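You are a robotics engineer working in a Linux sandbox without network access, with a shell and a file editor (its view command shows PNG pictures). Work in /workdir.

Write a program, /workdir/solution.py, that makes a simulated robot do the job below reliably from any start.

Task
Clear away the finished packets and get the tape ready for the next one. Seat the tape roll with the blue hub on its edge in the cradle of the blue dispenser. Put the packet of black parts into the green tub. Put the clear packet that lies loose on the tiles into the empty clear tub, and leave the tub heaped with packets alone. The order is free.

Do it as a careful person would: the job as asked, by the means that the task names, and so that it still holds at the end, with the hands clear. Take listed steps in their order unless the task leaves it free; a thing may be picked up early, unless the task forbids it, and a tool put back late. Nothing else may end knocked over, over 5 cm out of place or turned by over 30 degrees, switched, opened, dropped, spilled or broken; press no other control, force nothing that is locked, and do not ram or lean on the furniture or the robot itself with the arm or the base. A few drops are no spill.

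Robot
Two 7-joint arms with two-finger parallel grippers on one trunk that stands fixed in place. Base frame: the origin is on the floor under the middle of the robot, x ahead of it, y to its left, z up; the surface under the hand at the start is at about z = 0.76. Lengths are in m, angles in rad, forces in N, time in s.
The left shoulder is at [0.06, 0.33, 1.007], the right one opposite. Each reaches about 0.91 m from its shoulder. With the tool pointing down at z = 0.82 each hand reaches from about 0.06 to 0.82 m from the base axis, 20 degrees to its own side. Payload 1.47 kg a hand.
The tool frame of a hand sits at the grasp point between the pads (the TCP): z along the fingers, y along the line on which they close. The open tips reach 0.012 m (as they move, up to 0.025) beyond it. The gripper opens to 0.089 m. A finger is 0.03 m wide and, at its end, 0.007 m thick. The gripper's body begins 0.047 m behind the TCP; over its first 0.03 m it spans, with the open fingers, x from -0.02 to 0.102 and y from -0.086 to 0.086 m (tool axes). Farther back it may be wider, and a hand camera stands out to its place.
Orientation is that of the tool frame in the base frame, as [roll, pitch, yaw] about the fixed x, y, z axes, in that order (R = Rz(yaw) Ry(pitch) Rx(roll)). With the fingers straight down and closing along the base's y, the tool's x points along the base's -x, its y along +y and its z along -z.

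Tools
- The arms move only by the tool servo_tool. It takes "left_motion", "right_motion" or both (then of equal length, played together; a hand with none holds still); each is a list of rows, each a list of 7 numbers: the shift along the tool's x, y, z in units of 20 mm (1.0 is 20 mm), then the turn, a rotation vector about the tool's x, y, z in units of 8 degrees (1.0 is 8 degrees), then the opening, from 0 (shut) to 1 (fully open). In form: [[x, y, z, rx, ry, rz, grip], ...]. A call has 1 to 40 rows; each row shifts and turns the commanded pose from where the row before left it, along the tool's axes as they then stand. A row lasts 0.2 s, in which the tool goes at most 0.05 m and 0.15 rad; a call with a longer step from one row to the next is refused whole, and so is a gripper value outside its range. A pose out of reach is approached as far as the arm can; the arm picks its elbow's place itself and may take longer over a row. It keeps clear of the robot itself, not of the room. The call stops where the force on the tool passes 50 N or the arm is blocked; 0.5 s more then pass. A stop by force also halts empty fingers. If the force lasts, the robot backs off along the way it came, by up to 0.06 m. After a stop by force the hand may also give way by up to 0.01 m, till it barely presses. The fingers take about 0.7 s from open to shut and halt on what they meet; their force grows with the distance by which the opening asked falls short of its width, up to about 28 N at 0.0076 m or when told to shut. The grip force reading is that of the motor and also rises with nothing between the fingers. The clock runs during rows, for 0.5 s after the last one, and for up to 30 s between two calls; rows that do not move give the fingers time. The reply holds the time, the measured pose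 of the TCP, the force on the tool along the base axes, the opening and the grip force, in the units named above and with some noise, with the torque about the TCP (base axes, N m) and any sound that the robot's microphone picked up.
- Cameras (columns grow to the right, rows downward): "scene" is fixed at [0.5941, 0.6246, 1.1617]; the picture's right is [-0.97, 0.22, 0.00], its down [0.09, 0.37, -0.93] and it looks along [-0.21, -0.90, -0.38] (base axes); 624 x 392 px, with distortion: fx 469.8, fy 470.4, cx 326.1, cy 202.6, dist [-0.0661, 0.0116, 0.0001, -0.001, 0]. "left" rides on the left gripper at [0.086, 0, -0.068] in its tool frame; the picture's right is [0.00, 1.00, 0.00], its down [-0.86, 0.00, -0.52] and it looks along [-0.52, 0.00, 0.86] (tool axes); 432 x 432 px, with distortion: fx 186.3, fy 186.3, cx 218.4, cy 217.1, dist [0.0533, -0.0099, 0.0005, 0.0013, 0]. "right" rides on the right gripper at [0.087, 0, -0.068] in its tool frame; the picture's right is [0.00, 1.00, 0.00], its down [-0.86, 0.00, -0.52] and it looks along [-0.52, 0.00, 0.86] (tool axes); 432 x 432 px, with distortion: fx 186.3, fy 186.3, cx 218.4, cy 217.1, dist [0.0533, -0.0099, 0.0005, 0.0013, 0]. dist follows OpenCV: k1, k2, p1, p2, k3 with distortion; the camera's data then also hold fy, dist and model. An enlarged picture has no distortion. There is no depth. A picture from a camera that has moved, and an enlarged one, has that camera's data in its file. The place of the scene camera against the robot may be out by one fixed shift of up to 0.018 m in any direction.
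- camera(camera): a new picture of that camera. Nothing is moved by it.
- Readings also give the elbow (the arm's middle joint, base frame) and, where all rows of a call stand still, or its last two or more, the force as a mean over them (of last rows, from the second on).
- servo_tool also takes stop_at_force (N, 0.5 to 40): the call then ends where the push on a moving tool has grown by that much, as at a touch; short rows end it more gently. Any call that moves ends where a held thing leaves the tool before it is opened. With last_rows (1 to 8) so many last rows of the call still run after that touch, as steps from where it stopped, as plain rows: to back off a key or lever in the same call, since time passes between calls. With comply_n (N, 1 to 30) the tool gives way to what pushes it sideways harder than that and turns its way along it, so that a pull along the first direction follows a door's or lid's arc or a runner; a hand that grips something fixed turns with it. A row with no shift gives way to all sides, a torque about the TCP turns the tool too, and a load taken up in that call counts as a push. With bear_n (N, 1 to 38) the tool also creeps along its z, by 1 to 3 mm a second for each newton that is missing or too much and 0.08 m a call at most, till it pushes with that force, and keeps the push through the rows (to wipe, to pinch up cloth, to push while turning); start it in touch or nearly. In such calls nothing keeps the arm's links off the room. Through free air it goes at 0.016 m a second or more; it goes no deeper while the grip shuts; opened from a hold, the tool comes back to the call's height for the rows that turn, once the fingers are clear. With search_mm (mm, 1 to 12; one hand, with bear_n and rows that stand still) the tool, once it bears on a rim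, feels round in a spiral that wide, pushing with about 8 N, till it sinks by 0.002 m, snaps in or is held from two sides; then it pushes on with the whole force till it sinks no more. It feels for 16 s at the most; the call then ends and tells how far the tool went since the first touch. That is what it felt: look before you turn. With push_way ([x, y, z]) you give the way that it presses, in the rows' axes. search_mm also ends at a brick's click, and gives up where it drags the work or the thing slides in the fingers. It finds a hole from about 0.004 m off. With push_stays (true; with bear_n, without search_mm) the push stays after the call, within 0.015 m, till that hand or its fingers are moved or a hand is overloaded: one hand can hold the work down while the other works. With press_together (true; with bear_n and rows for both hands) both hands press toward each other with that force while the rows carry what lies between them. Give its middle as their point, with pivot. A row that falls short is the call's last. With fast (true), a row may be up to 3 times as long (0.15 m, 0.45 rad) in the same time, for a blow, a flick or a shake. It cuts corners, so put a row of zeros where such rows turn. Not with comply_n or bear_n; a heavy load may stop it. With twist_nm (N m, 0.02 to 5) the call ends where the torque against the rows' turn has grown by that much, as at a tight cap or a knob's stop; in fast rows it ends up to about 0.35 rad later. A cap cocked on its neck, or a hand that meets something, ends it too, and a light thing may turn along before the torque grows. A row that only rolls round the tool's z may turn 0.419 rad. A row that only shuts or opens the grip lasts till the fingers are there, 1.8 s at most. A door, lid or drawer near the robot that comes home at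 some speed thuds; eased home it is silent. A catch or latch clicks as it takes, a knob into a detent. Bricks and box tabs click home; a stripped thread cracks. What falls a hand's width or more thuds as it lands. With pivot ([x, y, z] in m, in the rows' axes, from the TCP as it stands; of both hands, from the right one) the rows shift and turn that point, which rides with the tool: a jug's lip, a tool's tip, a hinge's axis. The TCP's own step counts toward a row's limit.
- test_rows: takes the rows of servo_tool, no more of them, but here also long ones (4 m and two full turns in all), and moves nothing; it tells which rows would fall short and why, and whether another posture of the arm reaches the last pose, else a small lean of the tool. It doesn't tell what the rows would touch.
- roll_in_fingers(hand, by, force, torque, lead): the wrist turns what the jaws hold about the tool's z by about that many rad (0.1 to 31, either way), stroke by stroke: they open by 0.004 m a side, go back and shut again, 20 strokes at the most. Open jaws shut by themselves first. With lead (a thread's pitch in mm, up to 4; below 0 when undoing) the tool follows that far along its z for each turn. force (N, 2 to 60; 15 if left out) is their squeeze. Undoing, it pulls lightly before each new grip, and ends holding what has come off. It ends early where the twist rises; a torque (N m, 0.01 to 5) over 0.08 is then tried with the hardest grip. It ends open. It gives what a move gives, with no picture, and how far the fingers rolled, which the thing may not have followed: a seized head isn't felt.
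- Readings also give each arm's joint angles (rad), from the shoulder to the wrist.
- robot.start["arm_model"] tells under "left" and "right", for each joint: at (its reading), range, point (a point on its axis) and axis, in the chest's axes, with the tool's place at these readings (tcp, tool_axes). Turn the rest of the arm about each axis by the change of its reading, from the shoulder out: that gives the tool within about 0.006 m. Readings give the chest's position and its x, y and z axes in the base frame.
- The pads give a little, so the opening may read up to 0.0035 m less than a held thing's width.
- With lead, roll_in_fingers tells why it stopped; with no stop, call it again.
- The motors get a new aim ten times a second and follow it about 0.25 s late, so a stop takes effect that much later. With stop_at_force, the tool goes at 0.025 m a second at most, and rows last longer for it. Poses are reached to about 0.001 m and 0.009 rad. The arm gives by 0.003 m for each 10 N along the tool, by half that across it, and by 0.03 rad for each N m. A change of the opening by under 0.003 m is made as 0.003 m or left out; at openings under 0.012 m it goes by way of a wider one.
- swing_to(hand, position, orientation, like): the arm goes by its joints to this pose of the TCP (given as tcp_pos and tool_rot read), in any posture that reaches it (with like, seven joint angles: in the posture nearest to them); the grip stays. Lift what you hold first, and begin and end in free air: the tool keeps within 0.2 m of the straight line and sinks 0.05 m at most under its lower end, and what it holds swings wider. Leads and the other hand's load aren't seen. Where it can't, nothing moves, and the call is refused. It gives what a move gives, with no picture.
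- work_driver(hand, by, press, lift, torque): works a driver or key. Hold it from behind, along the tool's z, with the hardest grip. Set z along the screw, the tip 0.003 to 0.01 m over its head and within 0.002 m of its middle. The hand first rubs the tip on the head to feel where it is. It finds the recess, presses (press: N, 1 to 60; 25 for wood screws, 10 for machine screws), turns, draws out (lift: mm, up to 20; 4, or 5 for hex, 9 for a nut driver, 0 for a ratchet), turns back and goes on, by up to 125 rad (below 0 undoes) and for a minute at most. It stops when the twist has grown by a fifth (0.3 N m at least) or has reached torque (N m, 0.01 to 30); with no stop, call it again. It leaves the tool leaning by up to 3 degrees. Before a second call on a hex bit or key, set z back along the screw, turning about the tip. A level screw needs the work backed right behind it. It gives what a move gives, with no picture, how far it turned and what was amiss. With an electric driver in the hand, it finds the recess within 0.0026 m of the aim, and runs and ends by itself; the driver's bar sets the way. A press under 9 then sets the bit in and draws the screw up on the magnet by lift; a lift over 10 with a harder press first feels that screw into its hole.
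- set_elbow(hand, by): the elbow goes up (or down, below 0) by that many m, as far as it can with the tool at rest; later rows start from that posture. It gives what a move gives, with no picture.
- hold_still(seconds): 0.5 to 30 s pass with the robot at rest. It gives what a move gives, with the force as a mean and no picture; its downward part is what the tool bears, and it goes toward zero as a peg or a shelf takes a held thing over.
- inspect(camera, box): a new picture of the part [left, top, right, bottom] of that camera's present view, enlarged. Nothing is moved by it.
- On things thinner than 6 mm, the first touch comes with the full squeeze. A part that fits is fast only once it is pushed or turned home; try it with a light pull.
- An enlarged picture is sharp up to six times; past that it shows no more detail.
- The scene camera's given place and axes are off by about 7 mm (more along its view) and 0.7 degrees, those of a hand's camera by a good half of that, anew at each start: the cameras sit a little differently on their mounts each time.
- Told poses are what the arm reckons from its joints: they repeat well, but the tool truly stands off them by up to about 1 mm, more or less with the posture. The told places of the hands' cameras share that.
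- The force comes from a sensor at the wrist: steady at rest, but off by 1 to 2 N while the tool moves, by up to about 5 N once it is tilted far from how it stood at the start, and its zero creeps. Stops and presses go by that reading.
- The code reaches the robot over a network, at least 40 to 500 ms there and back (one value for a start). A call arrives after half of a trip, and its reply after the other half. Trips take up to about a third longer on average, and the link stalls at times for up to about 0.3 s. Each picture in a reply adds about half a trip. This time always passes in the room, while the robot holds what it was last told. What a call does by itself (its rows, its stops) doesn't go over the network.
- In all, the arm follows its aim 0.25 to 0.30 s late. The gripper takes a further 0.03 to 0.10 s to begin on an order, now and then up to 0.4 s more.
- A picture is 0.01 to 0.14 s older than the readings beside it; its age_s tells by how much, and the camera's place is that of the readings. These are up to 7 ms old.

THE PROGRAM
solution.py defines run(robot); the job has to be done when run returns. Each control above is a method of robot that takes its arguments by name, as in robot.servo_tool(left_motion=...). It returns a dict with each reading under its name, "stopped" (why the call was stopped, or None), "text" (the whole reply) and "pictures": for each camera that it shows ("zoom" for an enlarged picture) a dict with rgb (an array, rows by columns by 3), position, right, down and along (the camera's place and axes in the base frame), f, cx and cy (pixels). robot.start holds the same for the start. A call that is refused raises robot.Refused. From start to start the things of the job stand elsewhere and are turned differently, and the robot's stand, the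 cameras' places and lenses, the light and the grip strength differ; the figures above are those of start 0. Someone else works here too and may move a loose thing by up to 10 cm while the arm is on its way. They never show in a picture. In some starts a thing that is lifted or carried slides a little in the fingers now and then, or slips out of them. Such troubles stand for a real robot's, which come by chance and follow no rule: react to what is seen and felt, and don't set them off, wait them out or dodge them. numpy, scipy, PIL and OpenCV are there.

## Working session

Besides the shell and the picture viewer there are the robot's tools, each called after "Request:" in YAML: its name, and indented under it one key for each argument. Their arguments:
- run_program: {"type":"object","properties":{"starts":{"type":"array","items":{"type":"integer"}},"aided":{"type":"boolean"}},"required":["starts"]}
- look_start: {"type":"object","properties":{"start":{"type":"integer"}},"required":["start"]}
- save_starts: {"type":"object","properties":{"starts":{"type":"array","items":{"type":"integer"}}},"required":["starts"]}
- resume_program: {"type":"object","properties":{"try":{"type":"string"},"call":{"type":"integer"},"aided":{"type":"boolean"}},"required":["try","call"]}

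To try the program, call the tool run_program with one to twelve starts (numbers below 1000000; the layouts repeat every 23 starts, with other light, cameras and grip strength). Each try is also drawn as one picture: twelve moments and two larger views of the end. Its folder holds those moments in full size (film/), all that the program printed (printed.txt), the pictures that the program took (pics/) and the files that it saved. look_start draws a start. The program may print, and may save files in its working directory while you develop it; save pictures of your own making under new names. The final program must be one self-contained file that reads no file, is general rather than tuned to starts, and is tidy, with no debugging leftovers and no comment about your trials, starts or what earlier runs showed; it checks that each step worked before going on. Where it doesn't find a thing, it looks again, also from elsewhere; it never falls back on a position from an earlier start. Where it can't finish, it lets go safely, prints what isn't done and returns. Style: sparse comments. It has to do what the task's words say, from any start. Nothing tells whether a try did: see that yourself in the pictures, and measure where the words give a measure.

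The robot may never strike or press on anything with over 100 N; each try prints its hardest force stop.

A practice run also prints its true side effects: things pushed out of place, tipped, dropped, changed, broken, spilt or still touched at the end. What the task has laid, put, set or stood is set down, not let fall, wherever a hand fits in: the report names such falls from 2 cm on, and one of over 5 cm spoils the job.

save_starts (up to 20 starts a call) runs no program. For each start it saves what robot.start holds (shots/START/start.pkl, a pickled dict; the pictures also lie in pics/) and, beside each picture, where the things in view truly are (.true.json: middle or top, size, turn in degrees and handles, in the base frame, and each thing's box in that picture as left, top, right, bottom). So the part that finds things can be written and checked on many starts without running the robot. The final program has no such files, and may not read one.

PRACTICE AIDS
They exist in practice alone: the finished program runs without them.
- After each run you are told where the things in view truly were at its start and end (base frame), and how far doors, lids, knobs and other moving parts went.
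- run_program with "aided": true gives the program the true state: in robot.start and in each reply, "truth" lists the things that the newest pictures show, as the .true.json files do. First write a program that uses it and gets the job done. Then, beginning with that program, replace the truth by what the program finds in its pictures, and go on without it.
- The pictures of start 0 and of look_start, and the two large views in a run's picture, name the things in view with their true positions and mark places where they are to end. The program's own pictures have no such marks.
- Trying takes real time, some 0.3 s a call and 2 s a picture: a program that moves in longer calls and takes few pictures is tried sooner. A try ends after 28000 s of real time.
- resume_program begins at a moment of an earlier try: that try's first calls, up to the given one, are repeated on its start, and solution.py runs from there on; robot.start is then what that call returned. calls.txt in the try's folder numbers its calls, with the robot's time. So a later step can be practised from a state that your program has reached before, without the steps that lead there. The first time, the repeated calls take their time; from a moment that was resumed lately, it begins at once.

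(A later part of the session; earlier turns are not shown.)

```bash
cd /workdir; python3 -c "
import json,pickle
import numpy as np
rows={}
for s in range(23):
    t=json.load(open(f'shots/{s}/pics/000_scene.true.json'))
    for th in t['things']:
        rows.setdefault(th['name'],[]).append((s,th))
for n,l in rows.items():
    print(n)
    for s,th in l:
        print('  ',s,{k:v for k,v in th.items() if k!='name'})
for s in range(23):
    d=pickle.load(open(f'shots/{s}/start.pkl','rb'))
    print(s,d['left_tcp_pos'],d['left_tool_rot'],d['right_tcp_pos'],d['right_tool_rot'],d['chest position'],d['pictures']['scene']['position'],d['pictures']['scene']['along'],d['pictures']['scene']['f'],d['pictures']['right']['f'])
"
python3 -c "
import cv2,numpy as np
for c in ['scene','right','left']:
    ims=[cv2.imread(f'shots/{s}/pics/000_{c}.png') for s in range(23)]
    for s,i in enumerate(ims): cv2.putText(i,str(s),(5,25),0,0.9,(0,0,255),2)
    ims.append(ims[0]*0)
    n=3 if c=='scene' else 4
    for k in range(2):
        sub=ims[k*12:(k+1)*12]
        cv2.imwrite(f'/tmp/m_{c}_{k}.png',np.vstack([np.hstack(sub[i:i+n]) for i in range(0,12,n)]))
"
```

```text
tape roll
   0 {'centre': [0.599, -0.315, 0.806], 'size': [0.092, 0.042, 0.092], 'yaw': 24.0, 'tilt': 1, 'foot_top_z': [0.759, 0.853], 'box': [204, 172, 247, 217]}
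   1 {'centre': [0.614, -0.184, 0.806], 'size': [0.092, 0.042, 0.092], 'yaw': 38.0, 'tilt': 1, 'foot_top_z': [0.759, 0.853], 'box': [213, 156, 250, 196]}
   2 {'centre': [0.509, -0.278, 0.806], 'size': [0.092, 0.042, 0.092], 'yaw': -109.0, 'tilt': 1, 'foot_top_z': [0.759, 0.853], 'box': [159, 216, 202, 273]}
   3 {'centre': [0.642, -0.273, 0.806], 'size': [0.092, 0.042, 0.092], 'yaw': -94.0, 'tilt': 1, 'foot_top_z': [0.759, 0.853], 'box': [450, 297, 498, 374]}
   4 {'centre': [0.59, -0.203, 0.806], 'size': [0.092, 0.042, 0.092], 'yaw': 58.0, 'tilt': 1, 'foot_top_z': [0.759, 0.853], 'box': [183, 243, 222, 302]}
   5 {'centre': [0.639, -0.393, 0.806], 'size': [0.092, 0.042, 0.092], 'yaw': -43.0, 'tilt': 1, 'foot_top_z': [0.759, 0.853], 'box': [197, 156, 228, 197]}
   6 {'centre': [0.654, -0.184, 0.806], 'size': [0.092, 0.042, 0.092], 'yaw': 86.0, 'tilt': 1, 'foot_top_z': [0.759, 0.853], 'box': [187, 260, 253, 325]}
   7 {'centre': [0.603, -0.129, 0.806], 'size': [0.092, 0.042, 0.092], 'yaw': 114.0, 'tilt': 1, 'foot_top_z': [0.759, 0.853], 'box': [406, 270, 456, 338]}
   8 {'centre': [0.556, -0.338, 0.806], 'size': [0.092, 0.042, 0.092], 'yaw': 22.0, 'tilt': 1, 'foot_top_z': [0.759, 0.853], 'box': [216, 197, 242, 232]}
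   9 {'centre': [0.591, -0.445, 0.806], 'size': [0.092, 0.042, 0.092], 'yaw': -1.0, 'tilt': 1, 'foot_top_z': [0.759, 0.853], 'box': [114, 167, 161, 213]}
   10 {'centre': [0.632, -0.331, 0.806], 'size': [0.092, 0.042, 0.092], 'yaw': -15.0, 'tilt': 1, 'foot_top_z': [0.759, 0.853], 'box': [168, 196, 217, 242]}
   11 {'centre': [0.567, -0.263, 0.806], 'size': [0.092, 0.042, 0.092], 'yaw': -85.0, 'tilt': 1, 'foot_top_z': [0.759, 0.853], 'box': [141, 234, 199, 286]}
   12 {'centre': [0.504, -0.253, 0.806], 'size': [0.092, 0.042, 0.092], 'yaw': 125.0, 'tilt': 1, 'foot_top_z': [0.759, 0.853], 'box': [229, 183, 266, 227]}
   13 {'centre': [0.544, -0.247, 0.806], 'size': [0.092, 0.042, 0.092], 'yaw': -7.0, 'tilt': 1, 'foot_top_z': [0.759, 0.853], 'box': [199, 172, 243, 216]}
   14 {'centre': [0.63, -0.055, 0.806], 'size': [0.092, 0.042, 0.092], 'yaw': -151.0, 'tilt': 1, 'foot_top_z': [0.759, 0.853], 'box': [161, 201, 212, 251]}
   15 {'centre': [0.539, -0.106, 0.806], 'size': [0.092, 0.042, 0.092], 'yaw': 151.0, 'tilt': 1, 'foot_top_z': [0.759, 0.853], 'box': [248, 218, 285, 273]}
   16 {'centre': [0.64, -0.256, 0.806], 'size': [0.092, 0.042, 0.092], 'yaw': 173.0, 'tilt': 1, 'foot_top_z': [0.759, 0.853], 'box': [352, 168, 384, 207]}
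   17 {'centre': [0.664, -0.062, 0.806], 'size': [0.092, 0.042, 0.092], 'yaw': -12.0, 'tilt': 1, 'foot_top_z': [0.759, 0.853], 'box': [398, 203, 434, 238]}
   18 {'centre': [0.586, -0.305, 0.806], 'size': [0.092, 0.042, 0.092], 'yaw': -120.0, 'tilt': 1, 'foot_top_z': [0.759, 0.853], 'box': [248, 298, 317, 358]}
   19 {'centre': [0.556, -0.267, 0.806], 'size': [0.092, 0.042, 0.092], 'yaw': 131.0, 'tilt': 1, 'foot_top_z': [0.759, 0.853], 'box': [178, 220, 234, 273]}
   20 {'centre': [0.555, -0.185, 0.806], 'size': [0.092, 0.042, 0.092], 'yaw': 156.0, 'tilt': 1, 'foot_top_z': [0.759, 0.853], 'box': [190, 182, 239, 228]}
   21 {'centre': [0.607, -0.31, 0.806], 'size': [0.092, 0.042, 0.092], 'yaw': -171.0, 'tilt': 1, 'foot_top_z': [0.759, 0.853], 'box': [200, 181, 242, 222]}
   22 {'centre': [0.546, -0.139, 0.806], 'size': [0.092, 0.042, 0.092], 'yaw': 31.0, 'tilt': 1, 'foot_top_z': [0.759, 0.853], 'box': [197, 222, 239, 272]}
tape dispenser cradle
   0 {'top': [0.73, -0.22, 0.772], 'size': [0.096, 0.045], 'yaw': -90.0}
   1 {'top': [0.73, -0.12, 0.772], 'size': [0.096, 0.045], 'yaw': -90.0}
   2 {'top': [0.68, -0.17, 0.772], 'size': [0.096, 0.045], 'yaw': -90.0}
   3 {'top': [0.73, -0.12, 0.772], 'size': [0.096, 0.045], 'yaw': -90.0}
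   4 {'top': [0.68, -0.17, 0.772], 'size': [0.096, 0.045], 'yaw': -90.0}
   5 {'top': [0.73, -0.22, 0.772], 'size': [0.096, 0.045], 'yaw': -90.0}
   6 {'top': [0.73, -0.22, 0.772], 'size': [0.096, 0.045], 'yaw': -90.0}
   7 {'top': [0.73, -0.12, 0.772], 'size': [0.096, 0.045], 'yaw': -90.0}
   8 {'top': [0.73, -0.22, 0.772], 'size': [0.096, 0.045], 'yaw': -90.0}
   9 {'top': [0.73, -0.22, 0.772], 'size': [0.096, 0.045], 'yaw': -90.0}
   10 {'top': [0.73, -0.22, 0.772], 'size': [0.096, 0.045], 'yaw': -90.0}
   11 {'top': [0.68, -0.17, 0.772], 'size': [0.096, 0.045], 'yaw': -90.0}
   12 {'top': [0.68, -0.17, 0.772], 'size': [0.096, 0.045], 'yaw': -90.0}
   13 {'top': [0.68, -0.12, 0.772], 'size': [0.096, 0.045], 'yaw': -90.0}
   14 {'top': [0.73, -0.12, 0.772], 'size': [0.096, 0.045], 'yaw': -90.0}
   15 {'top': [0.68, -0.17, 0.772], 'size': [0.096, 0.045], 'yaw': -90.0}
   16 {'top': [0.73, -0.12, 0.772], 'size': [0.096, 0.045], 'yaw': -90.0}
   17 {'top': [0.73, -0.17, 0.772], 'size': [0.096, 0.045], 'yaw': -90.0}
   18 {'top': [0.68, -0.17, 0.772], 'size': [0.096, 0.045], 'yaw': -90.0}
   19 {'top': [0.73, -0.22, 0.772], 'size': [0.096, 0.045], 'yaw': -90.0}
   20 {'top': [0.73, -0.12, 0.772], 'size': [0.096, 0.045], 'yaw': -90.0}
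   21 {'top': [0.73, -0.17, 0.772], 'size': [0.096, 0.045], 'yaw': -90.0}
   22 {'top': [0.68, -0.12, 0.772], 'size': [0.096, 0.045], 'yaw': -90.0}
sleeve packet
   0 {'centre': [0.364, -0.437, 0.774], 'size': [0.078, 0.132, 0.029], 'yaw': -164.0, 'tilt': 0, 'foot_top_z': [0.76, 0.789], 'box': [299, 171, 351, 194]}
   1 {'centre': [0.392, -0.147, 0.774], 'size': [0.078, 0.132, 0.029], 'yaw': 8.0, 'tilt': 0, 'foot_top_z': [0.76, 0.789], 'box': [310, 176, 352, 210]}
   2 {'centre': [0.317, -0.351, 0.774], 'size': [0.078, 0.132, 0.029], 'yaw': 50.0, 'tilt': 0, 'foot_top_z': [0.76, 0.789], 'box': [178, 209, 242, 232]}
   3 {'centre': [0.381, -0.049, 0.774], 'size': [0.078, 0.132, 0.029], 'yaw': 138.0, 'tilt': 0, 'foot_top_z': [0.76, 0.789], 'box': [195, 287, 287, 331]}
   4 {'centre': [0.38, -0.289, 0.774], 'size': [0.078, 0.132, 0.029], 'yaw': -40.0, 'tilt': 0, 'foot_top_z': [0.76, 0.789], 'box': [195, 200, 255, 239]}
   5 {'centre': [0.422, -0.226, 0.774], 'size': [0.078, 0.132, 0.029], 'yaw': -139.0, 'tilt': 0, 'foot_top_z': [0.76, 0.789], 'box': [279, 203, 349, 232]}
   6 {'centre': [0.39, -0.255, 0.774], 'size': [0.078, 0.132, 0.029], 'yaw': 68.0, 'tilt': 0, 'foot_top_z': [0.76, 0.789], 'box': [189, 234, 261, 262]}
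   7 {'centre': [0.365, -0.066, 0.774], 'size': [0.078, 0.132, 0.029], 'yaw': 43.0, 'tilt': 0, 'foot_top_z': [0.76, 0.789], 'box': [217, 294, 310, 337]}
   8 {'centre': [0.336, -0.244, 0.774], 'size': [0.078, 0.132, 0.029], 'yaw': 31.0, 'tilt': 0, 'foot_top_z': [0.76, 0.789], 'box': [291, 210, 341, 229]}
   9 {'centre': [0.422, -0.313, 0.774], 'size': [0.078, 0.132, 0.029], 'yaw': 53.0, 'tilt': 0, 'foot_top_z': [0.76, 0.789], 'box': [216, 181, 281, 207]}
   10 {'centre': [0.458, -0.285, 0.774], 'size': [0.078, 0.132, 0.029], 'yaw': 22.0, 'tilt': 0, 'foot_top_z': [0.76, 0.789], 'box': [254, 218, 317, 248]}
   11 {'centre': [0.307, -0.073, 0.774], 'size': [0.078, 0.132, 0.029], 'yaw': -126.0, 'tilt': 0, 'foot_top_z': [0.76, 0.789], 'box': [302, 235, 380, 263]}
   12 {'centre': [0.326, -0.091, 0.774], 'size': [0.078, 0.132, 0.029], 'yaw': 158.0, 'tilt': 0, 'foot_top_z': [0.76, 0.789], 'box': [336, 220, 373, 249]}
   13 {'centre': [0.379, -0.133, 0.774], 'size': [0.078, 0.132, 0.029], 'yaw': 75.0, 'tilt': 0, 'foot_top_z': [0.76, 0.789], 'box': [280, 209, 343, 232]}
   14 {'centre': [0.425, -0.185, 0.774], 'size': [0.078, 0.132, 0.029], 'yaw': 0.0, 'tilt': 0, 'foot_top_z': [0.76, 0.789], 'box': [274, 192, 316, 222]}
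   15 {'centre': [0.265, -0.35, 0.774], 'size': [0.078, 0.132, 0.029], 'yaw': -1.0, 'tilt': 0, 'foot_top_z': [0.76, 0.789], 'box': [425, 220, 474, 251]}
   16 {'centre': [0.512, -0.267, 0.774], 'size': [0.078, 0.132, 0.029], 'yaw': 155.0, 'tilt': 0, 'foot_top_z': [0.76, 0.789], 'box': [381, 202, 449, 226]}
   17 {'centre': [0.526, -0.349, 0.774], 'size': [0.078, 0.132, 0.029], 'yaw': -179.0, 'tilt': 0, 'foot_top_z': [0.76, 0.789], 'box': [376, 282, 433, 323]}
   18 {'centre': [0.393, -0.352, 0.774], 'size': [0.078, 0.132, 0.029], 'yaw': -146.0, 'tilt': 0, 'foot_top_z': [0.76, 0.789], 'box': [143, 272, 221, 332]}
   19 {'centre': [0.357, -0.173, 0.774], 'size': [0.078, 0.132, 0.029], 'yaw': 115.0, 'tilt': 0, 'foot_top_z': [0.76, 0.789], 'box': [284, 221, 324, 249]}
   20 {'centre': [0.405, -0.293, 0.774], 'size': [0.078, 0.132, 0.029], 'yaw': 141.0, 'tilt': 0, 'foot_top_z': [0.76, 0.789], 'box': [239, 176, 285, 202]}
   21 {'centre': [0.436, -0.224, 0.774], 'size': [0.078, 0.132, 0.029], 'yaw': -3.0, 'tilt': 0, 'foot_top_z': [0.76, 0.789], 'box': [271, 217, 316, 244]}
   22 {'centre': [0.399, -0.157, 0.774], 'size': [0.078, 0.132, 0.029], 'yaw': -17.0, 'tilt': 0, 'foot_top_z': [0.76, 0.789], 'box': [272, 241, 311, 267]}
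green tub
   0 {'centre': [0.465, 0.08, 0.787], 'size': [0.15, 0.15, 0.055], 'yaw': -76.0, 'tilt': 0, 'foot_top_z': [0.76, 0.815], 'box': [263, 246, 414, 353]}
   1 {'centre': [0.382, 0.1, 0.787], 'size': [0.15, 0.15, 0.055], 'yaw': -141.0, 'tilt': 0, 'foot_top_z': [0.76, 0.815], 'box': [292, 210, 411, 302]}
   2 {'centre': [0.326, 0.14, 0.787], 'size': [0.15, 0.15, 0.055], 'yaw': -154.0, 'tilt': 0, 'foot_top_z': [0.76, 0.815], 'box': [398, 212, 517, 276]}
   3 {'centre': [0.459, 0.193, 0.787], 'size': [0.15, 0.15, 0.055], 'yaw': 17.0, 'tilt': 0, 'foot_top_z': [0.76, 0.815], 'box': [220, 221, 321, 273]}
   4 {'centre': [0.377, -0.003, 0.787], 'size': [0.15, 0.15, 0.055], 'yaw': -98.0, 'tilt': 0, 'foot_top_z': [0.76, 0.815], 'box': [311, 197, 426, 278]}
   5 {'centre': [0.37, 0.078, 0.787], 'size': [0.15, 0.15, 0.055], 'yaw': 80.0, 'tilt': 0, 'foot_top_z': [0.76, 0.815], 'box': [303, 246, 426, 335]}
   6 {'centre': [0.43, 0.05, 0.787], 'size': [0.15, 0.15, 0.055], 'yaw': 107.0, 'tilt': 0, 'foot_top_z': [0.76, 0.815], 'box': [334, 222, 442, 284]}
   7 {'centre': [0.381, 0.207, 0.787], 'size': [0.15, 0.15, 0.055], 'yaw': -109.0, 'tilt': 0, 'foot_top_z': [0.76, 0.815], 'box': [225, 226, 323, 275]}
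   8 {'centre': [0.403, 0.124, 0.787], 'size': [0.15, 0.15, 0.055], 'yaw': 175.0, 'tilt': 0, 'foot_top_z': [0.76, 0.815], 'box': [336, 238, 433, 297]}
   9 {'centre': [0.422, 0.112, 0.787], 'size': [0.15, 0.15, 0.055], 'yaw': 84.0, 'tilt': 0, 'foot_top_z': [0.76, 0.815], 'box': [362, 216, 497, 315]}
   10 {'centre': [0.36, -0.016, 0.787], 'size': [0.15, 0.15, 0.055], 'yaw': -70.0, 'tilt': 0, 'foot_top_z': [0.76, 0.815], 'box': [323, 236, 457, 323]}
   11 {'centre': [0.366, 0.143, 0.787], 'size': [0.15, 0.15, 0.055], 'yaw': -75.0, 'tilt': 0, 'foot_top_z': [0.76, 0.815], 'box': [405, 233, 518, 298]}
   12 {'centre': [0.296, 0.09, 0.787], 'size': [0.15, 0.15, 0.055], 'yaw': 178.0, 'tilt': 0, 'foot_top_z': [0.76, 0.815], 'box': [359, 224, 484, 295]}
   13 {'centre': [0.314, 0.049, 0.787], 'size': [0.15, 0.15, 0.055], 'yaw': 157.0, 'tilt': 0, 'foot_top_z': [0.76, 0.815], 'box': [334, 214, 434, 281]}
   14 {'centre': [0.375, 0.203, 0.787], 'size': [0.15, 0.15, 0.055], 'yaw': 101.0, 'tilt': 0, 'foot_top_z': [0.76, 0.815], 'box': [286, 253, 426, 355]}
   15 {'centre': [0.357, -0.046, 0.787], 'size': [0.15, 0.15, 0.055], 'yaw': 8.0, 'tilt': 0, 'foot_top_z': [0.76, 0.815], 'box': [290, 247, 415, 334]}
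   16 {'centre': [0.367, 0.067, 0.787], 'size': [0.15, 0.15, 0.055], 'yaw': 68.0, 'tilt': 0, 'foot_top_z': [0.76, 0.815], 'box': [316, 245, 446, 334]}
   17 {'centre': [0.366, 0.142, 0.787], 'size': [0.15, 0.15, 0.055], 'yaw': 99.0, 'tilt': 0, 'foot_top_z': [0.76, 0.815], 'box': [256, 184, 324, 227]}
   18 {'centre': [0.301, 0.003, 0.787], 'size': [0.15, 0.15, 0.055], 'yaw': 84.0, 'tilt': 0, 'foot_top_z': [0.76, 0.815], 'box': [260, 170, 356, 231]}
   19 {'centre': [0.393, 0.108, 0.787], 'size': [0.15, 0.15, 0.055], 'yaw': 124.0, 'tilt': 0, 'foot_top_z': [0.76, 0.815], 'box': [386, 221, 504, 284]}
   20 {'centre': [0.353, 0.2, 0.787], 'size': [0.15, 0.15, 0.055], 'yaw': -173.0, 'tilt': 0, 'foot_top_z': [0.76, 0.815], 'box': [366, 227, 506, 321]}
   21 {'centre': [0.354, 0.144, 0.787], 'size': [0.15, 0.15, 0.055], 'yaw': 112.0, 'tilt': 0, 'foot_top_z': [0.76, 0.815], 'box': [255, 262, 402, 359]}
   22 {'centre': [0.336, 0.145, 0.787], 'size': [0.15, 0.15, 0.055], 'yaw': -125.0, 'tilt': 0, 'foot_top_z': [0.76, 0.815], 'box': [332, 258, 447, 333]}
clear tab packet
   0 {'centre': [0.554, -0.092, 0.769], 'size': [0.128, 0.062, 0.018], 'yaw': -134.0, 'tilt': 0, 'foot_top_z': [0.76, 0.778], 'box': [224, 238, 292, 282]}
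   1 {'centre': [0.638, -0.038, 0.769], 'size': [0.128, 0.062, 0.018], 'yaw': 71.0, 'tilt': 0, 'foot_top_z': [0.76, 0.778], 'box': [193, 210, 244, 254]}
   2 {'centre': [0.497, -0.035, 0.769], 'size': [0.128, 0.062, 0.018], 'yaw': -62.0, 'tilt': 0, 'foot_top_z': [0.76, 0.778], 'box': [282, 274, 371, 301]}
   3 {'centre': [0.605, 0.009, 0.769], 'size': [0.128, 0.062, 0.018], 'yaw': -76.0, 'tilt': 0, 'foot_top_z': [0.76, 0.778], 'box': [337, 267, 404, 300]}
   4 {'centre': [0.56, -0.053, 0.769], 'size': [0.128, 0.062, 0.018], 'yaw': 166.0, 'tilt': 0, 'foot_top_z': [0.76, 0.778], 'box': [261, 272, 341, 336]}
   5 {'centre': [0.757, -0.086, 0.769], 'size': [0.128, 0.062, 0.018], 'yaw': -54.0, 'tilt': 0, 'foot_top_z': [0.76, 0.778], 'box': [91, 243, 151, 280]}
   6 {'centre': [0.614, -0.055, 0.769], 'size': [0.128, 0.062, 0.018], 'yaw': -110.0, 'tilt': 0, 'foot_top_z': [0.76, 0.778], 'box': [266, 295, 360, 328]}
   7 {'centre': [0.681, 0.017, 0.769], 'size': [0.128, 0.062, 0.018], 'yaw': 75.0, 'tilt': 0, 'foot_top_z': [0.76, 0.778], 'box': [438, 270, 469, 307]}
   8 {'centre': [0.61, -0.225, 0.769], 'size': [0.128, 0.062, 0.018], 'yaw': -175.0, 'tilt': 0, 'foot_top_z': [0.76, 0.778], 'box': [202, 234, 253, 256]}
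   9 {'centre': [0.601, -0.105, 0.769], 'size': [0.128, 0.062, 0.018], 'yaw': -105.0, 'tilt': 0, 'foot_top_z': [0.76, 0.778], 'box': [215, 254, 286, 303]}
   10 {'centre': [0.738, -0.078, 0.769], 'size': [0.128, 0.062, 0.018], 'yaw': 135.0, 'tilt': 0, 'foot_top_z': [0.76, 0.778], 'box': [96, 289, 187, 333]}
   11 {'centre': [0.589, -0.051, 0.769], 'size': [0.128, 0.062, 0.018], 'yaw': -6.0, 'tilt': 0, 'foot_top_z': [0.76, 0.778], 'box': [248, 297, 332, 347]}
   12 {'centre': [0.73, -0.024, 0.769], 'size': [0.128, 0.062, 0.018], 'yaw': -3.0, 'tilt': 0, 'foot_top_z': [0.76, 0.778], 'box': [95, 272, 183, 302]}
   13 {'centre': [0.523, 0.017, 0.769], 'size': [0.128, 0.062, 0.018], 'yaw': 98.0, 'tilt': 0, 'foot_top_z': [0.76, 0.778], 'box': [231, 247, 295, 290]}
   14 {'centre': [0.594, 0.033, 0.769], 'size': [0.128, 0.062, 0.018], 'yaw': 1.0, 'tilt': 0, 'foot_top_z': [0.76, 0.778], 'box': [164, 257, 243, 284]}
   15 {'centre': [0.692, -0.037, 0.769], 'size': [0.128, 0.062, 0.018], 'yaw': 3.0, 'tilt': 0, 'foot_top_z': [0.76, 0.778], 'box': [126, 257, 207, 282]}
   16 {'centre': [0.622, 0.031, 0.769], 'size': [0.128, 0.062, 0.018], 'yaw': -101.0, 'tilt': 0, 'foot_top_z': [0.76, 0.778], 'box': [249, 229, 314, 262]}
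   17 {'centre': [0.548, -0.038, 0.769], 'size': [0.128, 0.062, 0.018], 'yaw': -106.0, 'tilt': 0, 'foot_top_z': [0.76, 0.778], 'box': [356, 222, 382, 249]}
< truncated lines 116-117 >
....646, -0.087, 0.769], 'size': [0.128, 0.062, 0.018], 'yaw': -95.0, 'tilt': 0, 'foot_top_z': [0.76, 0.778], 'box': [228, 295, 323, 332]}
   20 {'centre': [0.664, 0.035, 0.769], 'size': [0.128, 0.062, 0.018], 'yaw': 143.0, 'tilt': 0, 'foot_top_z': [0.76, 0.778], 'box': [157, 280, 250, 312]}
   21 {'centre': [0.618, -0.108, 0.769], 'size': [0.128, 0.062, 0.018], 'yaw': 104.0, 'tilt': 0, 'foot_top_z': [0.76, 0.778], 'box': [171, 236, 209, 268]}
   22 {'centre': [0.562, -0.025, 0.769], 'size': [0.128, 0.062, 0.018], 'yaw': 14.0, 'tilt': 0, 'foot_top_z': [0.76, 0.778], 'box': [184, 279, 263, 308]}
clear five-packet tub
   0 {'centre': [0.658, 0.125, 0.775], 'size': [0.116, 0.162, 0.03], 'yaw': -90.0, 'tilt': 0, 'foot_top_z': [0.76, 0.79], 'box': [106, 301, 261, 395]}
   1 {'centre': [0.612, 0.202, 0.775], 'size': [0.116, 0.162, 0.03], 'yaw': 7.0, 'tilt': 0, 'foot_top_z': [0.76, 0.79], 'box': [173, 268, 259, 364]}
   2 {'centre': [0.581, 0.129, 0.775], 'size': [0.116, 0.162, 0.03], 'yaw': 102.0, 'tilt': 0, 'foot_top_z': [0.76, 0.79], 'box': [380, 282, 489, 372]}
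   3 {'centre': [0.658, 0.225, 0.775], 'size': [0.116, 0.162, 0.03], 'yaw': -90.0, 'tilt': 0, 'foot_top_z': [0.76, 0.79], 'box': [317, 226, 403, 257]}
   4 {'centre': [0.567, 0.128, 0.775], 'size': [0.116, 0.162, 0.03], 'yaw': -169.0, 'tilt': 0, 'foot_top_z': [0.76, 0.79], 'box': [361, 291, 494, 372]}
   5 {'centre': [0.589, 0.095, 0.775], 'size': [0.116, 0.162, 0.03], 'yaw': 129.0, 'tilt': 0, 'foot_top_z': [0.76, 0.79], 'box': [134, 268, 277, 360]}
   6 {'centre': [0.64, 0.127, 0.775], 'size': [0.116, 0.162, 0.03], 'yaw': 123.0, 'tilt': 0, 'foot_top_z': [0.76, 0.79], 'box': [379, 279, 516, 359]}
   7 {'centre': [0.561, 0.149, 0.775], 'size': [0.116, 0.162, 0.03], 'yaw': 2.0, 'tilt': 0, 'foot_top_z': [0.76, 0.79], 'box': [334, 242, 409, 284]}
   8 {'centre': [0.613, 0.101, 0.775], 'size': [0.116, 0.162, 0.03], 'yaw': 7.0, 'tilt': 0, 'foot_top_z': [0.76, 0.79], 'box': [250, 269, 342, 324]}
   9 {'centre': [0.632, 0.111, 0.775], 'size': [0.116, 0.162, 0.03], 'yaw': 29.0, 'tilt': 0, 'foot_top_z': [0.76, 0.79], 'box': [274, 302, 412, 390]}
   10 {'centre': [0.563, 0.005, 0.775], 'size': [0.116, 0.162, 0.03], 'yaw': 147.0, 'tilt': 0, 'foot_top_z': [0.76, 0.79], 'box': [203, 275, 318, 358]}
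   11 {'centre': [0.587, 0.133, 0.775], 'size': [0.116, 0.162, 0.03], 'yaw': -95.0, 'tilt': 0, 'foot_top_z': [0.76, 0.79], 'box': [363, 291, 487, 382]}
   12 {'centre': [0.601, 0.158, 0.775], 'size': [0.116, 0.162, 0.03], 'yaw': -26.0, 'tilt': 0, 'foot_top_z': [0.76, 0.79], 'box': [185, 281, 299, 362]}
   13 {'centre': [0.56, 0.201, 0.775], 'size': [0.116, 0.162, 0.03], 'yaw': 9.0, 'tilt': 0, 'foot_top_z': [0.76, 0.79], 'box': [202, 285, 328, 385]}
   14 {'centre': [0.631, 0.177, 0.775], 'size': [0.116, 0.162, 0.03], 'yaw': -57.0, 'tilt': 0, 'foot_top_z': [0.76, 0.79], 'box': [101, 272, 240, 363]}
   15 {'centre': [0.616, 0.117, 0.775], 'size': [0.116, 0.162, 0.03], 'yaw': -89.0, 'tilt': 0, 'foot_top_z': [0.76, 0.79], 'box': [67, 279, 211, 355]}
   16 {'centre': [0.601, 0.23, 0.775], 'size': [0.116, 0.162, 0.03], 'yaw': 11.0, 'tilt': 0, 'foot_top_z': [0.76, 0.79], 'box': [145, 251, 260, 322]}
   17 {'centre': [0.579, 0.178, 0.775], 'size': [0.116, 0.162, 0.03], 'yaw': 101.0, 'tilt': 0, 'foot_top_z': [0.76, 0.79], 'box': [327, 185, 390, 214]}
   18 {'centre': [0.589, 0.135, 0.775], 'size': [0.116, 0.162, 0.03], 'yaw': -129.0, 'tilt': 0, 'foot_top_z': [0.76, 0.79], 'box': [416, 203, 499, 258]}
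   19 {'centre': [0.621, 0.138, 0.775], 'size': [0.116, 0.162, 0.03], 'yaw': -79.0, 'tilt': 0, 'foot_top_z': [0.76, 0.79], 'box': [391, 284, 494, 369]}
   20 {'centre': [0.616, 0.231, 0.775], 'size': [0.116, 0.162, 0.03], 'yaw': -113.0, 'tilt': 0, 'foot_top_z': [0.76, 0.79], 'box': [222, 310, 370, 400]}
   21 {'centre': [0.528, 0.128, 0.775], 'size': [0.116, 0.162, 0.03], 'yaw': 4.0, 'tilt': 0, 'foot_top_z': [0.76, 0.79], 'box': [140, 274, 250, 347]}
   22 {'centre': [0.597, 0.169, 0.775], 'size': [0.116, 0.162, 0.03], 'yaw': -22.0, 'tilt': 0, 'foot_top_z': [0.76, 0.79], 'box': [159, 302, 275, 379]}
tape strip
   2 {'centre': [0.68, -0.252, 0.836], 'size': [0.056, 0.014, 0.0], 'yaw': -90.0, 'tilt': 0, 'foot_top_z': [0.835, 0.837], 'box': [99, 269, 140, 280]}
   3 {'centre': [0.73, -0.202, 0.836], 'size': [0.056, 0.014, 0.0], 'yaw': -90.0, 'tilt': 0, 'foot_top_z': [0.835, 0.837], 'box': [489, 278, 516, 292]}
   4 {'centre': [0.68, -0.252, 0.836], 'size': [0.056, 0.014, 0.0], 'yaw': -90.0, 'tilt': 0, 'foot_top_z': [0.835, 0.837], 'box': [112, 278, 148, 292]}
   6 {'centre': [0.73, -0.302, 0.836], 'size': [0.056, 0.014, 0.0], 'yaw': -90.0, 'tilt': 0, 'foot_top_z': [0.835, 0.837], 'box': [91, 289, 133, 297]}
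   9 {'centre': [0.73, -0.302, 0.836], 'size': [0.056, 0.014, 0.0], 'yaw': -90.0, 'tilt': 0, 'foot_top_z': [0.835, 0.837], 'box': [98, 225, 118, 237]}
   10 {'centre': [0.73, -0.302, 0.836], 'size': [0.056, 0.014, 0.0], 'yaw': -90.0, 'tilt': 0, 'foot_top_z': [0.835, 0.837], 'box': [134, 211, 143, 221]}
   11 {'centre': [0.68, -0.252, 0.836], 'size': [0.056, 0.014, 0.0], 'yaw': -90.0, 'tilt': 0, 'foot_top_z': [0.835, 0.837], 'box': [108, 268, 140, 277]}
   18 {'centre': [0.68, -0.252, 0.836], 'size': [0.056, 0.014, 0.0], 'yaw': -90.0, 'tilt': 0, 'foot_top_z': [0.835, 0.837], 'box': [348, 315, 378, 339]}
   19 {'centre': [0.73, -0.302, 0.836], 'size': [0.056, 0.014, 0.0], 'yaw': -90.0, 'tilt': 0, 'foot_top_z': [0.835, 0.837], 'box': [98, 261, 133, 271]}
   22 {'centre': [0.68, -0.202, 0.836], 'size': [0.056, 0.014, 0.0], 'yaw': -90.0, 'tilt': 0, 'foot_top_z': [0.835, 0.837], 'box': [137, 227, 146, 235]}
blue tape dispenser
   2 {'centre': [0.68, -0.202, 0.798], 'size': [0.167, 0.056, 0.076], 'yaw': -90.0, 'tilt': 0, 'foot_top_z': [0.76, 0.836], 'box': [87, 265, 228, 355]}
   3 {'centre': [0.73, -0.152, 0.798], 'size': [0.167, 0.056, 0.076], 'yaw': -90.0, 'tilt': 0, 'foot_top_z': [0.76, 0.836], 'box': [438, 267, 533, 345]}
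   4 {'centre': [0.68, -0.202, 0.798], 'size': [0.167, 0.056, 0.076], 'yaw': -90.0, 'tilt': 0, 'foot_top_z': [0.76, 0.836], 'box': [102, 272, 234, 365]}
   6 {'centre': [0.73, -0.252, 0.798], 'size': [0.167, 0.056, 0.076], 'yaw': -90.0, 'tilt': 0, 'foot_top_z': [0.76, 0.836], 'box': [78, 285, 223, 363]}
   9 {'centre': [0.73, -0.252, 0.798], 'size': [0.167, 0.056, 0.076], 'yaw': -90.0, 'tilt': 0, 'foot_top_z': [0.76, 0.836], 'box': [83, 221, 177, 311]}
   12 {'centre': [0.68, -0.202, 0.798], 'size': [0.167, 0.056, 0.076], 'yaw': -90.0, 'tilt': 0, 'foot_top_z': [0.76, 0.836], 'box': [144, 196, 185, 263]}
   13 {'centre': [0.68, -0.152, 0.798], 'size': [0.167, 0.056, 0.076], 'yaw': -90.0, 'tilt': 0, 'foot_top_z': [0.76, 0.836], 'box': [138, 191, 177, 264]}
   18 {'centre': [0.68, -0.202, 0.798], 'size': [0.167, 0.056, 0.076], 'yaw': -90.0, 'tilt': 0, 'foot_top_z': [0.76, 0.836], 'box': [328, 289, 434, 392]}
   19 {'centre': [0.73, -0.252, 0.798], 'size': [0.167, 0.056, 0.076], 'yaw': -90.0, 'tilt': 0, 'foot_top_z': [0.76, 0.836], 'box': [84, 258, 209, 341]}
   22 {'centre': [0.68, -0.152, 0.798], 'size': [0.167, 0.056, 0.076], 'yaw': -90.0, 'tilt': 0, 'foot_top_z': [0.76, 0.836], 'box': [126, 227, 165, 295]}
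brown tab packet
   5 {'centre': [0.787, 0.115, 0.795], 'size': [0.135, 0.033, 0.011], 'yaw': -83.0, 'tilt': 0, 'foot_top_z': [0.79, 0.801], 'box': [20, 286, 79, 352]}
   11 {'centre': [0.736, 0.165, 0.795], 'size': [0.135, 0.033, 0.011], 'yaw': -83.0, 'tilt': 0, 'foot_top_z': [0.79, 0.801], 'box': [363, 372, 514, 411]}
   11 {'centre': [0.745, 0.173, 0.77], 'size': [0.096, 0.038, 0.012], 'yaw': 91.0, 'tilt': 0, 'foot_top_z': [0.764, 0.775], 'box': [392, 397, 440, 411]}
   11 {'centre': [0.756, 0.173, 0.782], 'size': [0.1, 0.049, 0.014], 'yaw': -87.0, 'tilt': 12, 'foot_top_z': [0.77, 0.794], 'box': [396, 393, 492, 411]}
   13 {'centre': [0.737, 0.215, 0.795], 'size': [0.135, 0.033, 0.011], 'yaw': -83.0, 'tilt': 0, 'foot_top_z': [0.79, 0.801], 'box': [102, 323, 140, 398]}
   15 {'centre': [0.737, 0.165, 0.795], 'size': [0.135, 0.033, 0.011], 'yaw': -83.0, 'tilt': 0, 'foot_top_z': [0.79, 0.801], 'box': [-2, 277, 89, 333]}
   15 {'centre': [0.745, 0.173, 0.77], 'size': [0.096, 0.038, 0.012], 'yaw': 91.0, 'tilt': 0, 'foot_top_z': [0.764, 0.775], 'box': [8, 301, 81, 342]}
   15 {'centre': [0.756, 0.172, 0.782], 'size': [0.1, 0.049, 0.014], 'yaw': -87.0, 'tilt': 12, 'foot_top_z': [0.77, 0.794], 'box': [-3, 292, 74, 333]}
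   15 {'centre': [0.798, 0.197, 0.791], 'size': [0.093, 0.043, 0.011], 'yaw': -82.0, 'tilt': 8, 'foot_top_z': [0.778, 0.803], 'box': [-3, 291, 37, 319]}
   15 {'centre': [0.801, 0.174, 0.77], 'size': [0.096, 0.038, 0.012], 'yaw': -89.0, 'tilt': 0, 'foot_top_z': [0.764, 0.775], 'box': [-3, 293, 42, 332]}
   17 {'centre': [0.786, 0.165, 0.795], 'size': [0.135, 0.033, 0.011], 'yaw': -83.0, 'tilt': 0, 'foot_top_z': [0.79, 0.801], 'box': [413, 182, 441, 199]}
   17 {'centre': [0.795, 0.173, 0.77], 'size': [0.096, 0.038, 0.012], 'yaw': 91.0, 'tilt': 0, 'foot_top_z': [0.764, 0.775], 'box': [416, 191, 437, 204]}
   18 {'centre': [0.737, 0.165, 0.795], 'size': [0.135, 0.033, 0.011], 'yaw': -83.0, 'tilt': 0, 'foot_top_z': [0.79, 0.801], 'box': [514, 228, 553, 265]}
   18 {'centre': [0.745, 0.173, 0.77], 'size': [0.096, 0.038, 0.012], 'yaw': 91.0, 'tilt': 0, 'foot_top_z': [0.764, 0.775], 'box': [517, 242, 554, 271]}
   18 {'centre': [0.756, 0.172, 0.782], 'size': [0.1, 0.049, 0.014], 'yaw': -87.0, 'tilt': 12, 'foot_top_z': [0.77, 0.794], 'box': [524, 239, 564, 276]}
   18 {'centre': [0.798, 0.197, 0.791], 'size': [0.093, 0.043, 0.011], 'yaw': -82.0, 'tilt': 8, 'foot_top_z': [0.778, 0.803], 'box': [554, 238, 590, 272]}
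   21 {'centre': [0.787, 0.165, 0.795], 'size': [0.135, 0.033, 0.011], 'yaw': -83.0, 'tilt': 0, 'foot_top_z': [0.79, 0.801], 'box': [-3, 281, 39, 323]}
   21 {'centre': [0.795, 0.173, 0.77], 'size': [0.096, 0.038, 0.012], 'yaw': 91.0, 'tilt': 0, 'foot_top_z': [0.764, 0.775], 'box': [-3, 302, 36, 338]}
   22 {'centre': [0.737, 0.215, 0.795], 'size': [0.135, 0.033, 0.011], 'yaw': -83.0, 'tilt': 0, 'foot_top_z': [0.79, 0.801], 'box': [86, 335, 128, 400]}
   22 {'centre': [0.745, 0.223, 0.77], 'size': [0.096, 0.038, 0.012], 'yaw': 91.0, 'tilt': 0, 'foot_top_z': [0.764, 0.775], 'box': [80, 362, 122, 409]}
   22 {'centre': [0.756, 0.222, 0.782], 'size': [0.1, 0.049, 0.014], 'yaw': -87.0, 'tilt': 12, 'foot_top_z': [0.77, 0.794], 'box': [59, 356, 114, 409]}
clear eight-packet tub
   15 {'centre': [0.798, 0.174, 0.775], 'size': [0.116, 0.162, 0.03], 'yaw': -89.0, 'tilt': 0, 'foot_top_z': [0.76, 0.79], 'box': [-3, 274, 85, 347]}
   18 {'centre': [0.798, 0.174, 0.775], 'size': [0.116, 0.162, 0.03], 'yaw': -89.0, 'tilt': 0, 'foot_top_z': [0.76, 0.79], 'box': [512, 231, 627, 301]}
0 [0.3686, 0.1327, 1.0857] [-3.141, 0.0, -3.141] [0.3742, -0.2722, 1.1177] [3.141, 0.0, -3.141] [0.0, -0.0, 1.0068] [0.5941 0.6246 1.1617] [-0.2077 -0.9015 -0.3797] 469.8 186.3
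1 [0.3586, 0.1561, 1.1295] [-3.141, 0.002, 3.138] [0.4469, -0.6718, 1.0061] [-3.141, 0.0, -3.142] [-0.0, 0.0001, 1.007] [0.4754 0.678  1.3078] [-0.0782 -0.8241 -0.561 ] 434.5 186.3
2 [0.3617, 0.1508, 1.0899] [-3.142, 0.0, -3.142] [0.4222, -0.1897, 1.0608] [3.138, 0.002, 3.14] [0.0001, 0.0, 1.007] [1.1584 0.1873 1.1315] [-0.9046 -0.2996 -0.3031] 503.2 186.3
3 [0.3585, 0.1584, 1.0931] [3.141, 0.0, -3.142] [0.4491, -0.1121, 1.0373] [-3.141, 0.0, 3.141] [-0.0002, -0.0002, 1.007] [ 0.318  -0.7749  1.1077] [ 0.2435  0.9402 -0.2382] 503.2 186.3
4 [0.3837, 0.0799, 1.0836] [-3.141, 0.0, 3.141] [0.3926, -0.243, 1.0437] [-3.138, 0.0, -3.138] [-0.0001, -0.0002, 1.0072] [1.1011 0.1727 1.2489] [-0.8288 -0.295  -0.4755] 503.2 186.3
5 [0.435, 0.1585, 1.0469] [-3.142, 0.0, -3.142] [0.3153, -0.6386, 1.0831] [3.14, 0.0, 3.139] [-0.0, 0.0001, 1.0071] [0.4797 0.6657 1.1713] [-0.0923 -0.9249 -0.3689] 486.8 186.3
6 [0.3789, 0.0999, 1.0819] [-3.14, 0.002, -3.141] [0.411, -0.2127, 1.0935] [-3.138, -0.002, 3.141] [-0.0001, -0.0, 1.007] [1.27   0.0268 1.1125] [-0.9595 -0.0973 -0.2645] 503.2 186.3
7 [0.3485, 0.1802, 1.1342] [3.142, 0.002, -3.138] [0.3787, -0.1013, 1.1036] [-3.141, 0.0, 3.142] [-0.0001, -0.0001, 1.0069] [ 0.4195 -0.7763  1.0939] [ 0.0764  0.9754 -0.2069] 503.2 186.3
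8 [0.3762, 0.1084, 1.1078] [3.14, 0.0, 3.14] [0.3301, -0.2101, 1.1351] [-3.14, -0.002, 3.141] [-0.0, 0.0, 1.0071] [1.0599 0.8613 1.2809] [-0.5368 -0.7836 -0.3126] 503.2 186.3
9 [0.3789, 0.0981, 1.0873] [3.142, 0.002, 3.141] [0.4308, -0.3158, 1.067] [-3.14, 0.002, -3.139] [-0.0, -0.0, 1.0071] [1.0187 0.4056 1.2732] [-0.6629 -0.5734 -0.4814] 503.2 186.3
10 [0.3818, 0.0872, 1.1075] [3.141, 0.0, 3.14] [0.3915, -0.2468, 1.1052] [-3.142, 0.002, -3.142] [-0.0, -0.0001, 1.007] [0.6854 0.621  1.1674] [-0.3088 -0.8943 -0.3239] 503.2 186.3
11 [0.4406, 0.1407, 1.0589] [3.142, 0.0, 3.14] [0.3559, -0.1636, 1.125] [3.142, 0.0, -3.142] [-0.0001, 0.0001, 1.007] [1.1669 0.2136 1.0827] [-0.9129 -0.3415 -0.2237] 503.2 186.3
12 [0.3613, 0.1503, 1.0905] [-3.141, 0.0, -3.142] [0.4327, -0.1651, 1.0592] [3.138, 0.0, 3.141] [0.0001, 0.0001, 1.0071] [0.7216 0.7343 1.1264] [-0.357  -0.8888 -0.2875] 503.2 186.3
13 [0.4181, 0.1983, 1.0913] [-3.14, 0.0, 3.142] [0.4143, -0.2069, 1.0395] [-3.141, 0.002, 3.142] [-0.0001, 0.0001, 1.007] [0.6628 0.7487 1.1879] [-0.3089 -0.871  -0.382 ] 503.2 186.3
14 [0.3392, 0.1966, 1.1365] [-3.14, 0.0, -3.138] [0.3776, -0.1039, 1.1053] [3.142, 0.0, -3.141] [0.0, 0.0, 1.0068] [0.5031 0.804  1.2225] [-0.1287 -0.9078 -0.3991] 503.2 186.3
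15 [0.4524, 0.0965, 1.0342] [3.142, 0.0, 3.138] [0.3279, -0.2143, 1.1297] [3.142, 0.0, -3.141] [0.0001, -0.0002, 1.007] [0.1355 0.5852 1.1579] [ 0.3595 -0.8738 -0.3274] 503.2 186.3
16 [0.3744, 0.1147, 1.0845] [-3.141, 0.0, 3.14] [0.3513, -0.604, 1.0364] [3.14, -0.002, -3.14] [-0.0001, -0.0001, 1.0071] [-0.0232  0.6122  1.21  ] [ 0.6292 -0.6878 -0.3619] 503.2 186.3
17 [0.4359, 0.1551, 1.0362] [3.141, 0.0, -3.141] [0.3616, -0.1503, 1.1127] [3.141, 0.0, 3.142] [0.0, 0.0001, 1.007] [ 0.1936 -1.1573  1.3549] [ 0.2025  0.9028 -0.3794] 503.2 186.3
18 [0.4416, 0.1371, 1.0388] [-3.14, 0.0, -3.14] [0.3837, -0.2571, 1.0985] [3.138, 0.002, -3.141] [0.0001, 0.0002, 1.007] [ 0.9537 -0.5874  1.2397] [-0.6365  0.614  -0.4668] 445.1 186.3
19 [0.3596, 0.1554, 1.1233] [3.141, 0.0, -3.141] [0.4162, -0.2024, 1.0354] [3.141, 0.0, -3.142] [0.0001, -0.0, 1.0072] [1.2255 0.1984 1.1257] [-0.895  -0.3472 -0.2799] 503.2 186.3
20 [0.4056, 0.222, 1.0623] [3.142, 0.002, 3.141] [0.4606, -0.6552, 1.0667] [3.142, 0.0, -3.142] [0.0, -0.0, 1.0071] [0.838  0.645  1.1804] [-0.5001 -0.7677 -0.4007] 489.4 186.3
21 [0.4321, 0.1661, 1.0351] [-3.142, 0.0, -3.142] [0.3335, -0.2055, 1.1242] [3.141, 0.0, 3.141] [0.0, -0.0001, 1.0069] [0.312  0.7544 1.1184] [ 0.0499 -0.9632 -0.2641] 503.2 186.3
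22 [0.433, 0.1629, 1.0468] [-3.141, 0.0, 3.14] [0.3608, -0.1518, 1.098] [-3.141, 0.0, 3.141] [-0.0002, 0.0001, 1.0072] [0.6956 0.7706 1.0815] [-0.3715 -0.9034 -0.2141] 503.2 186.3
```

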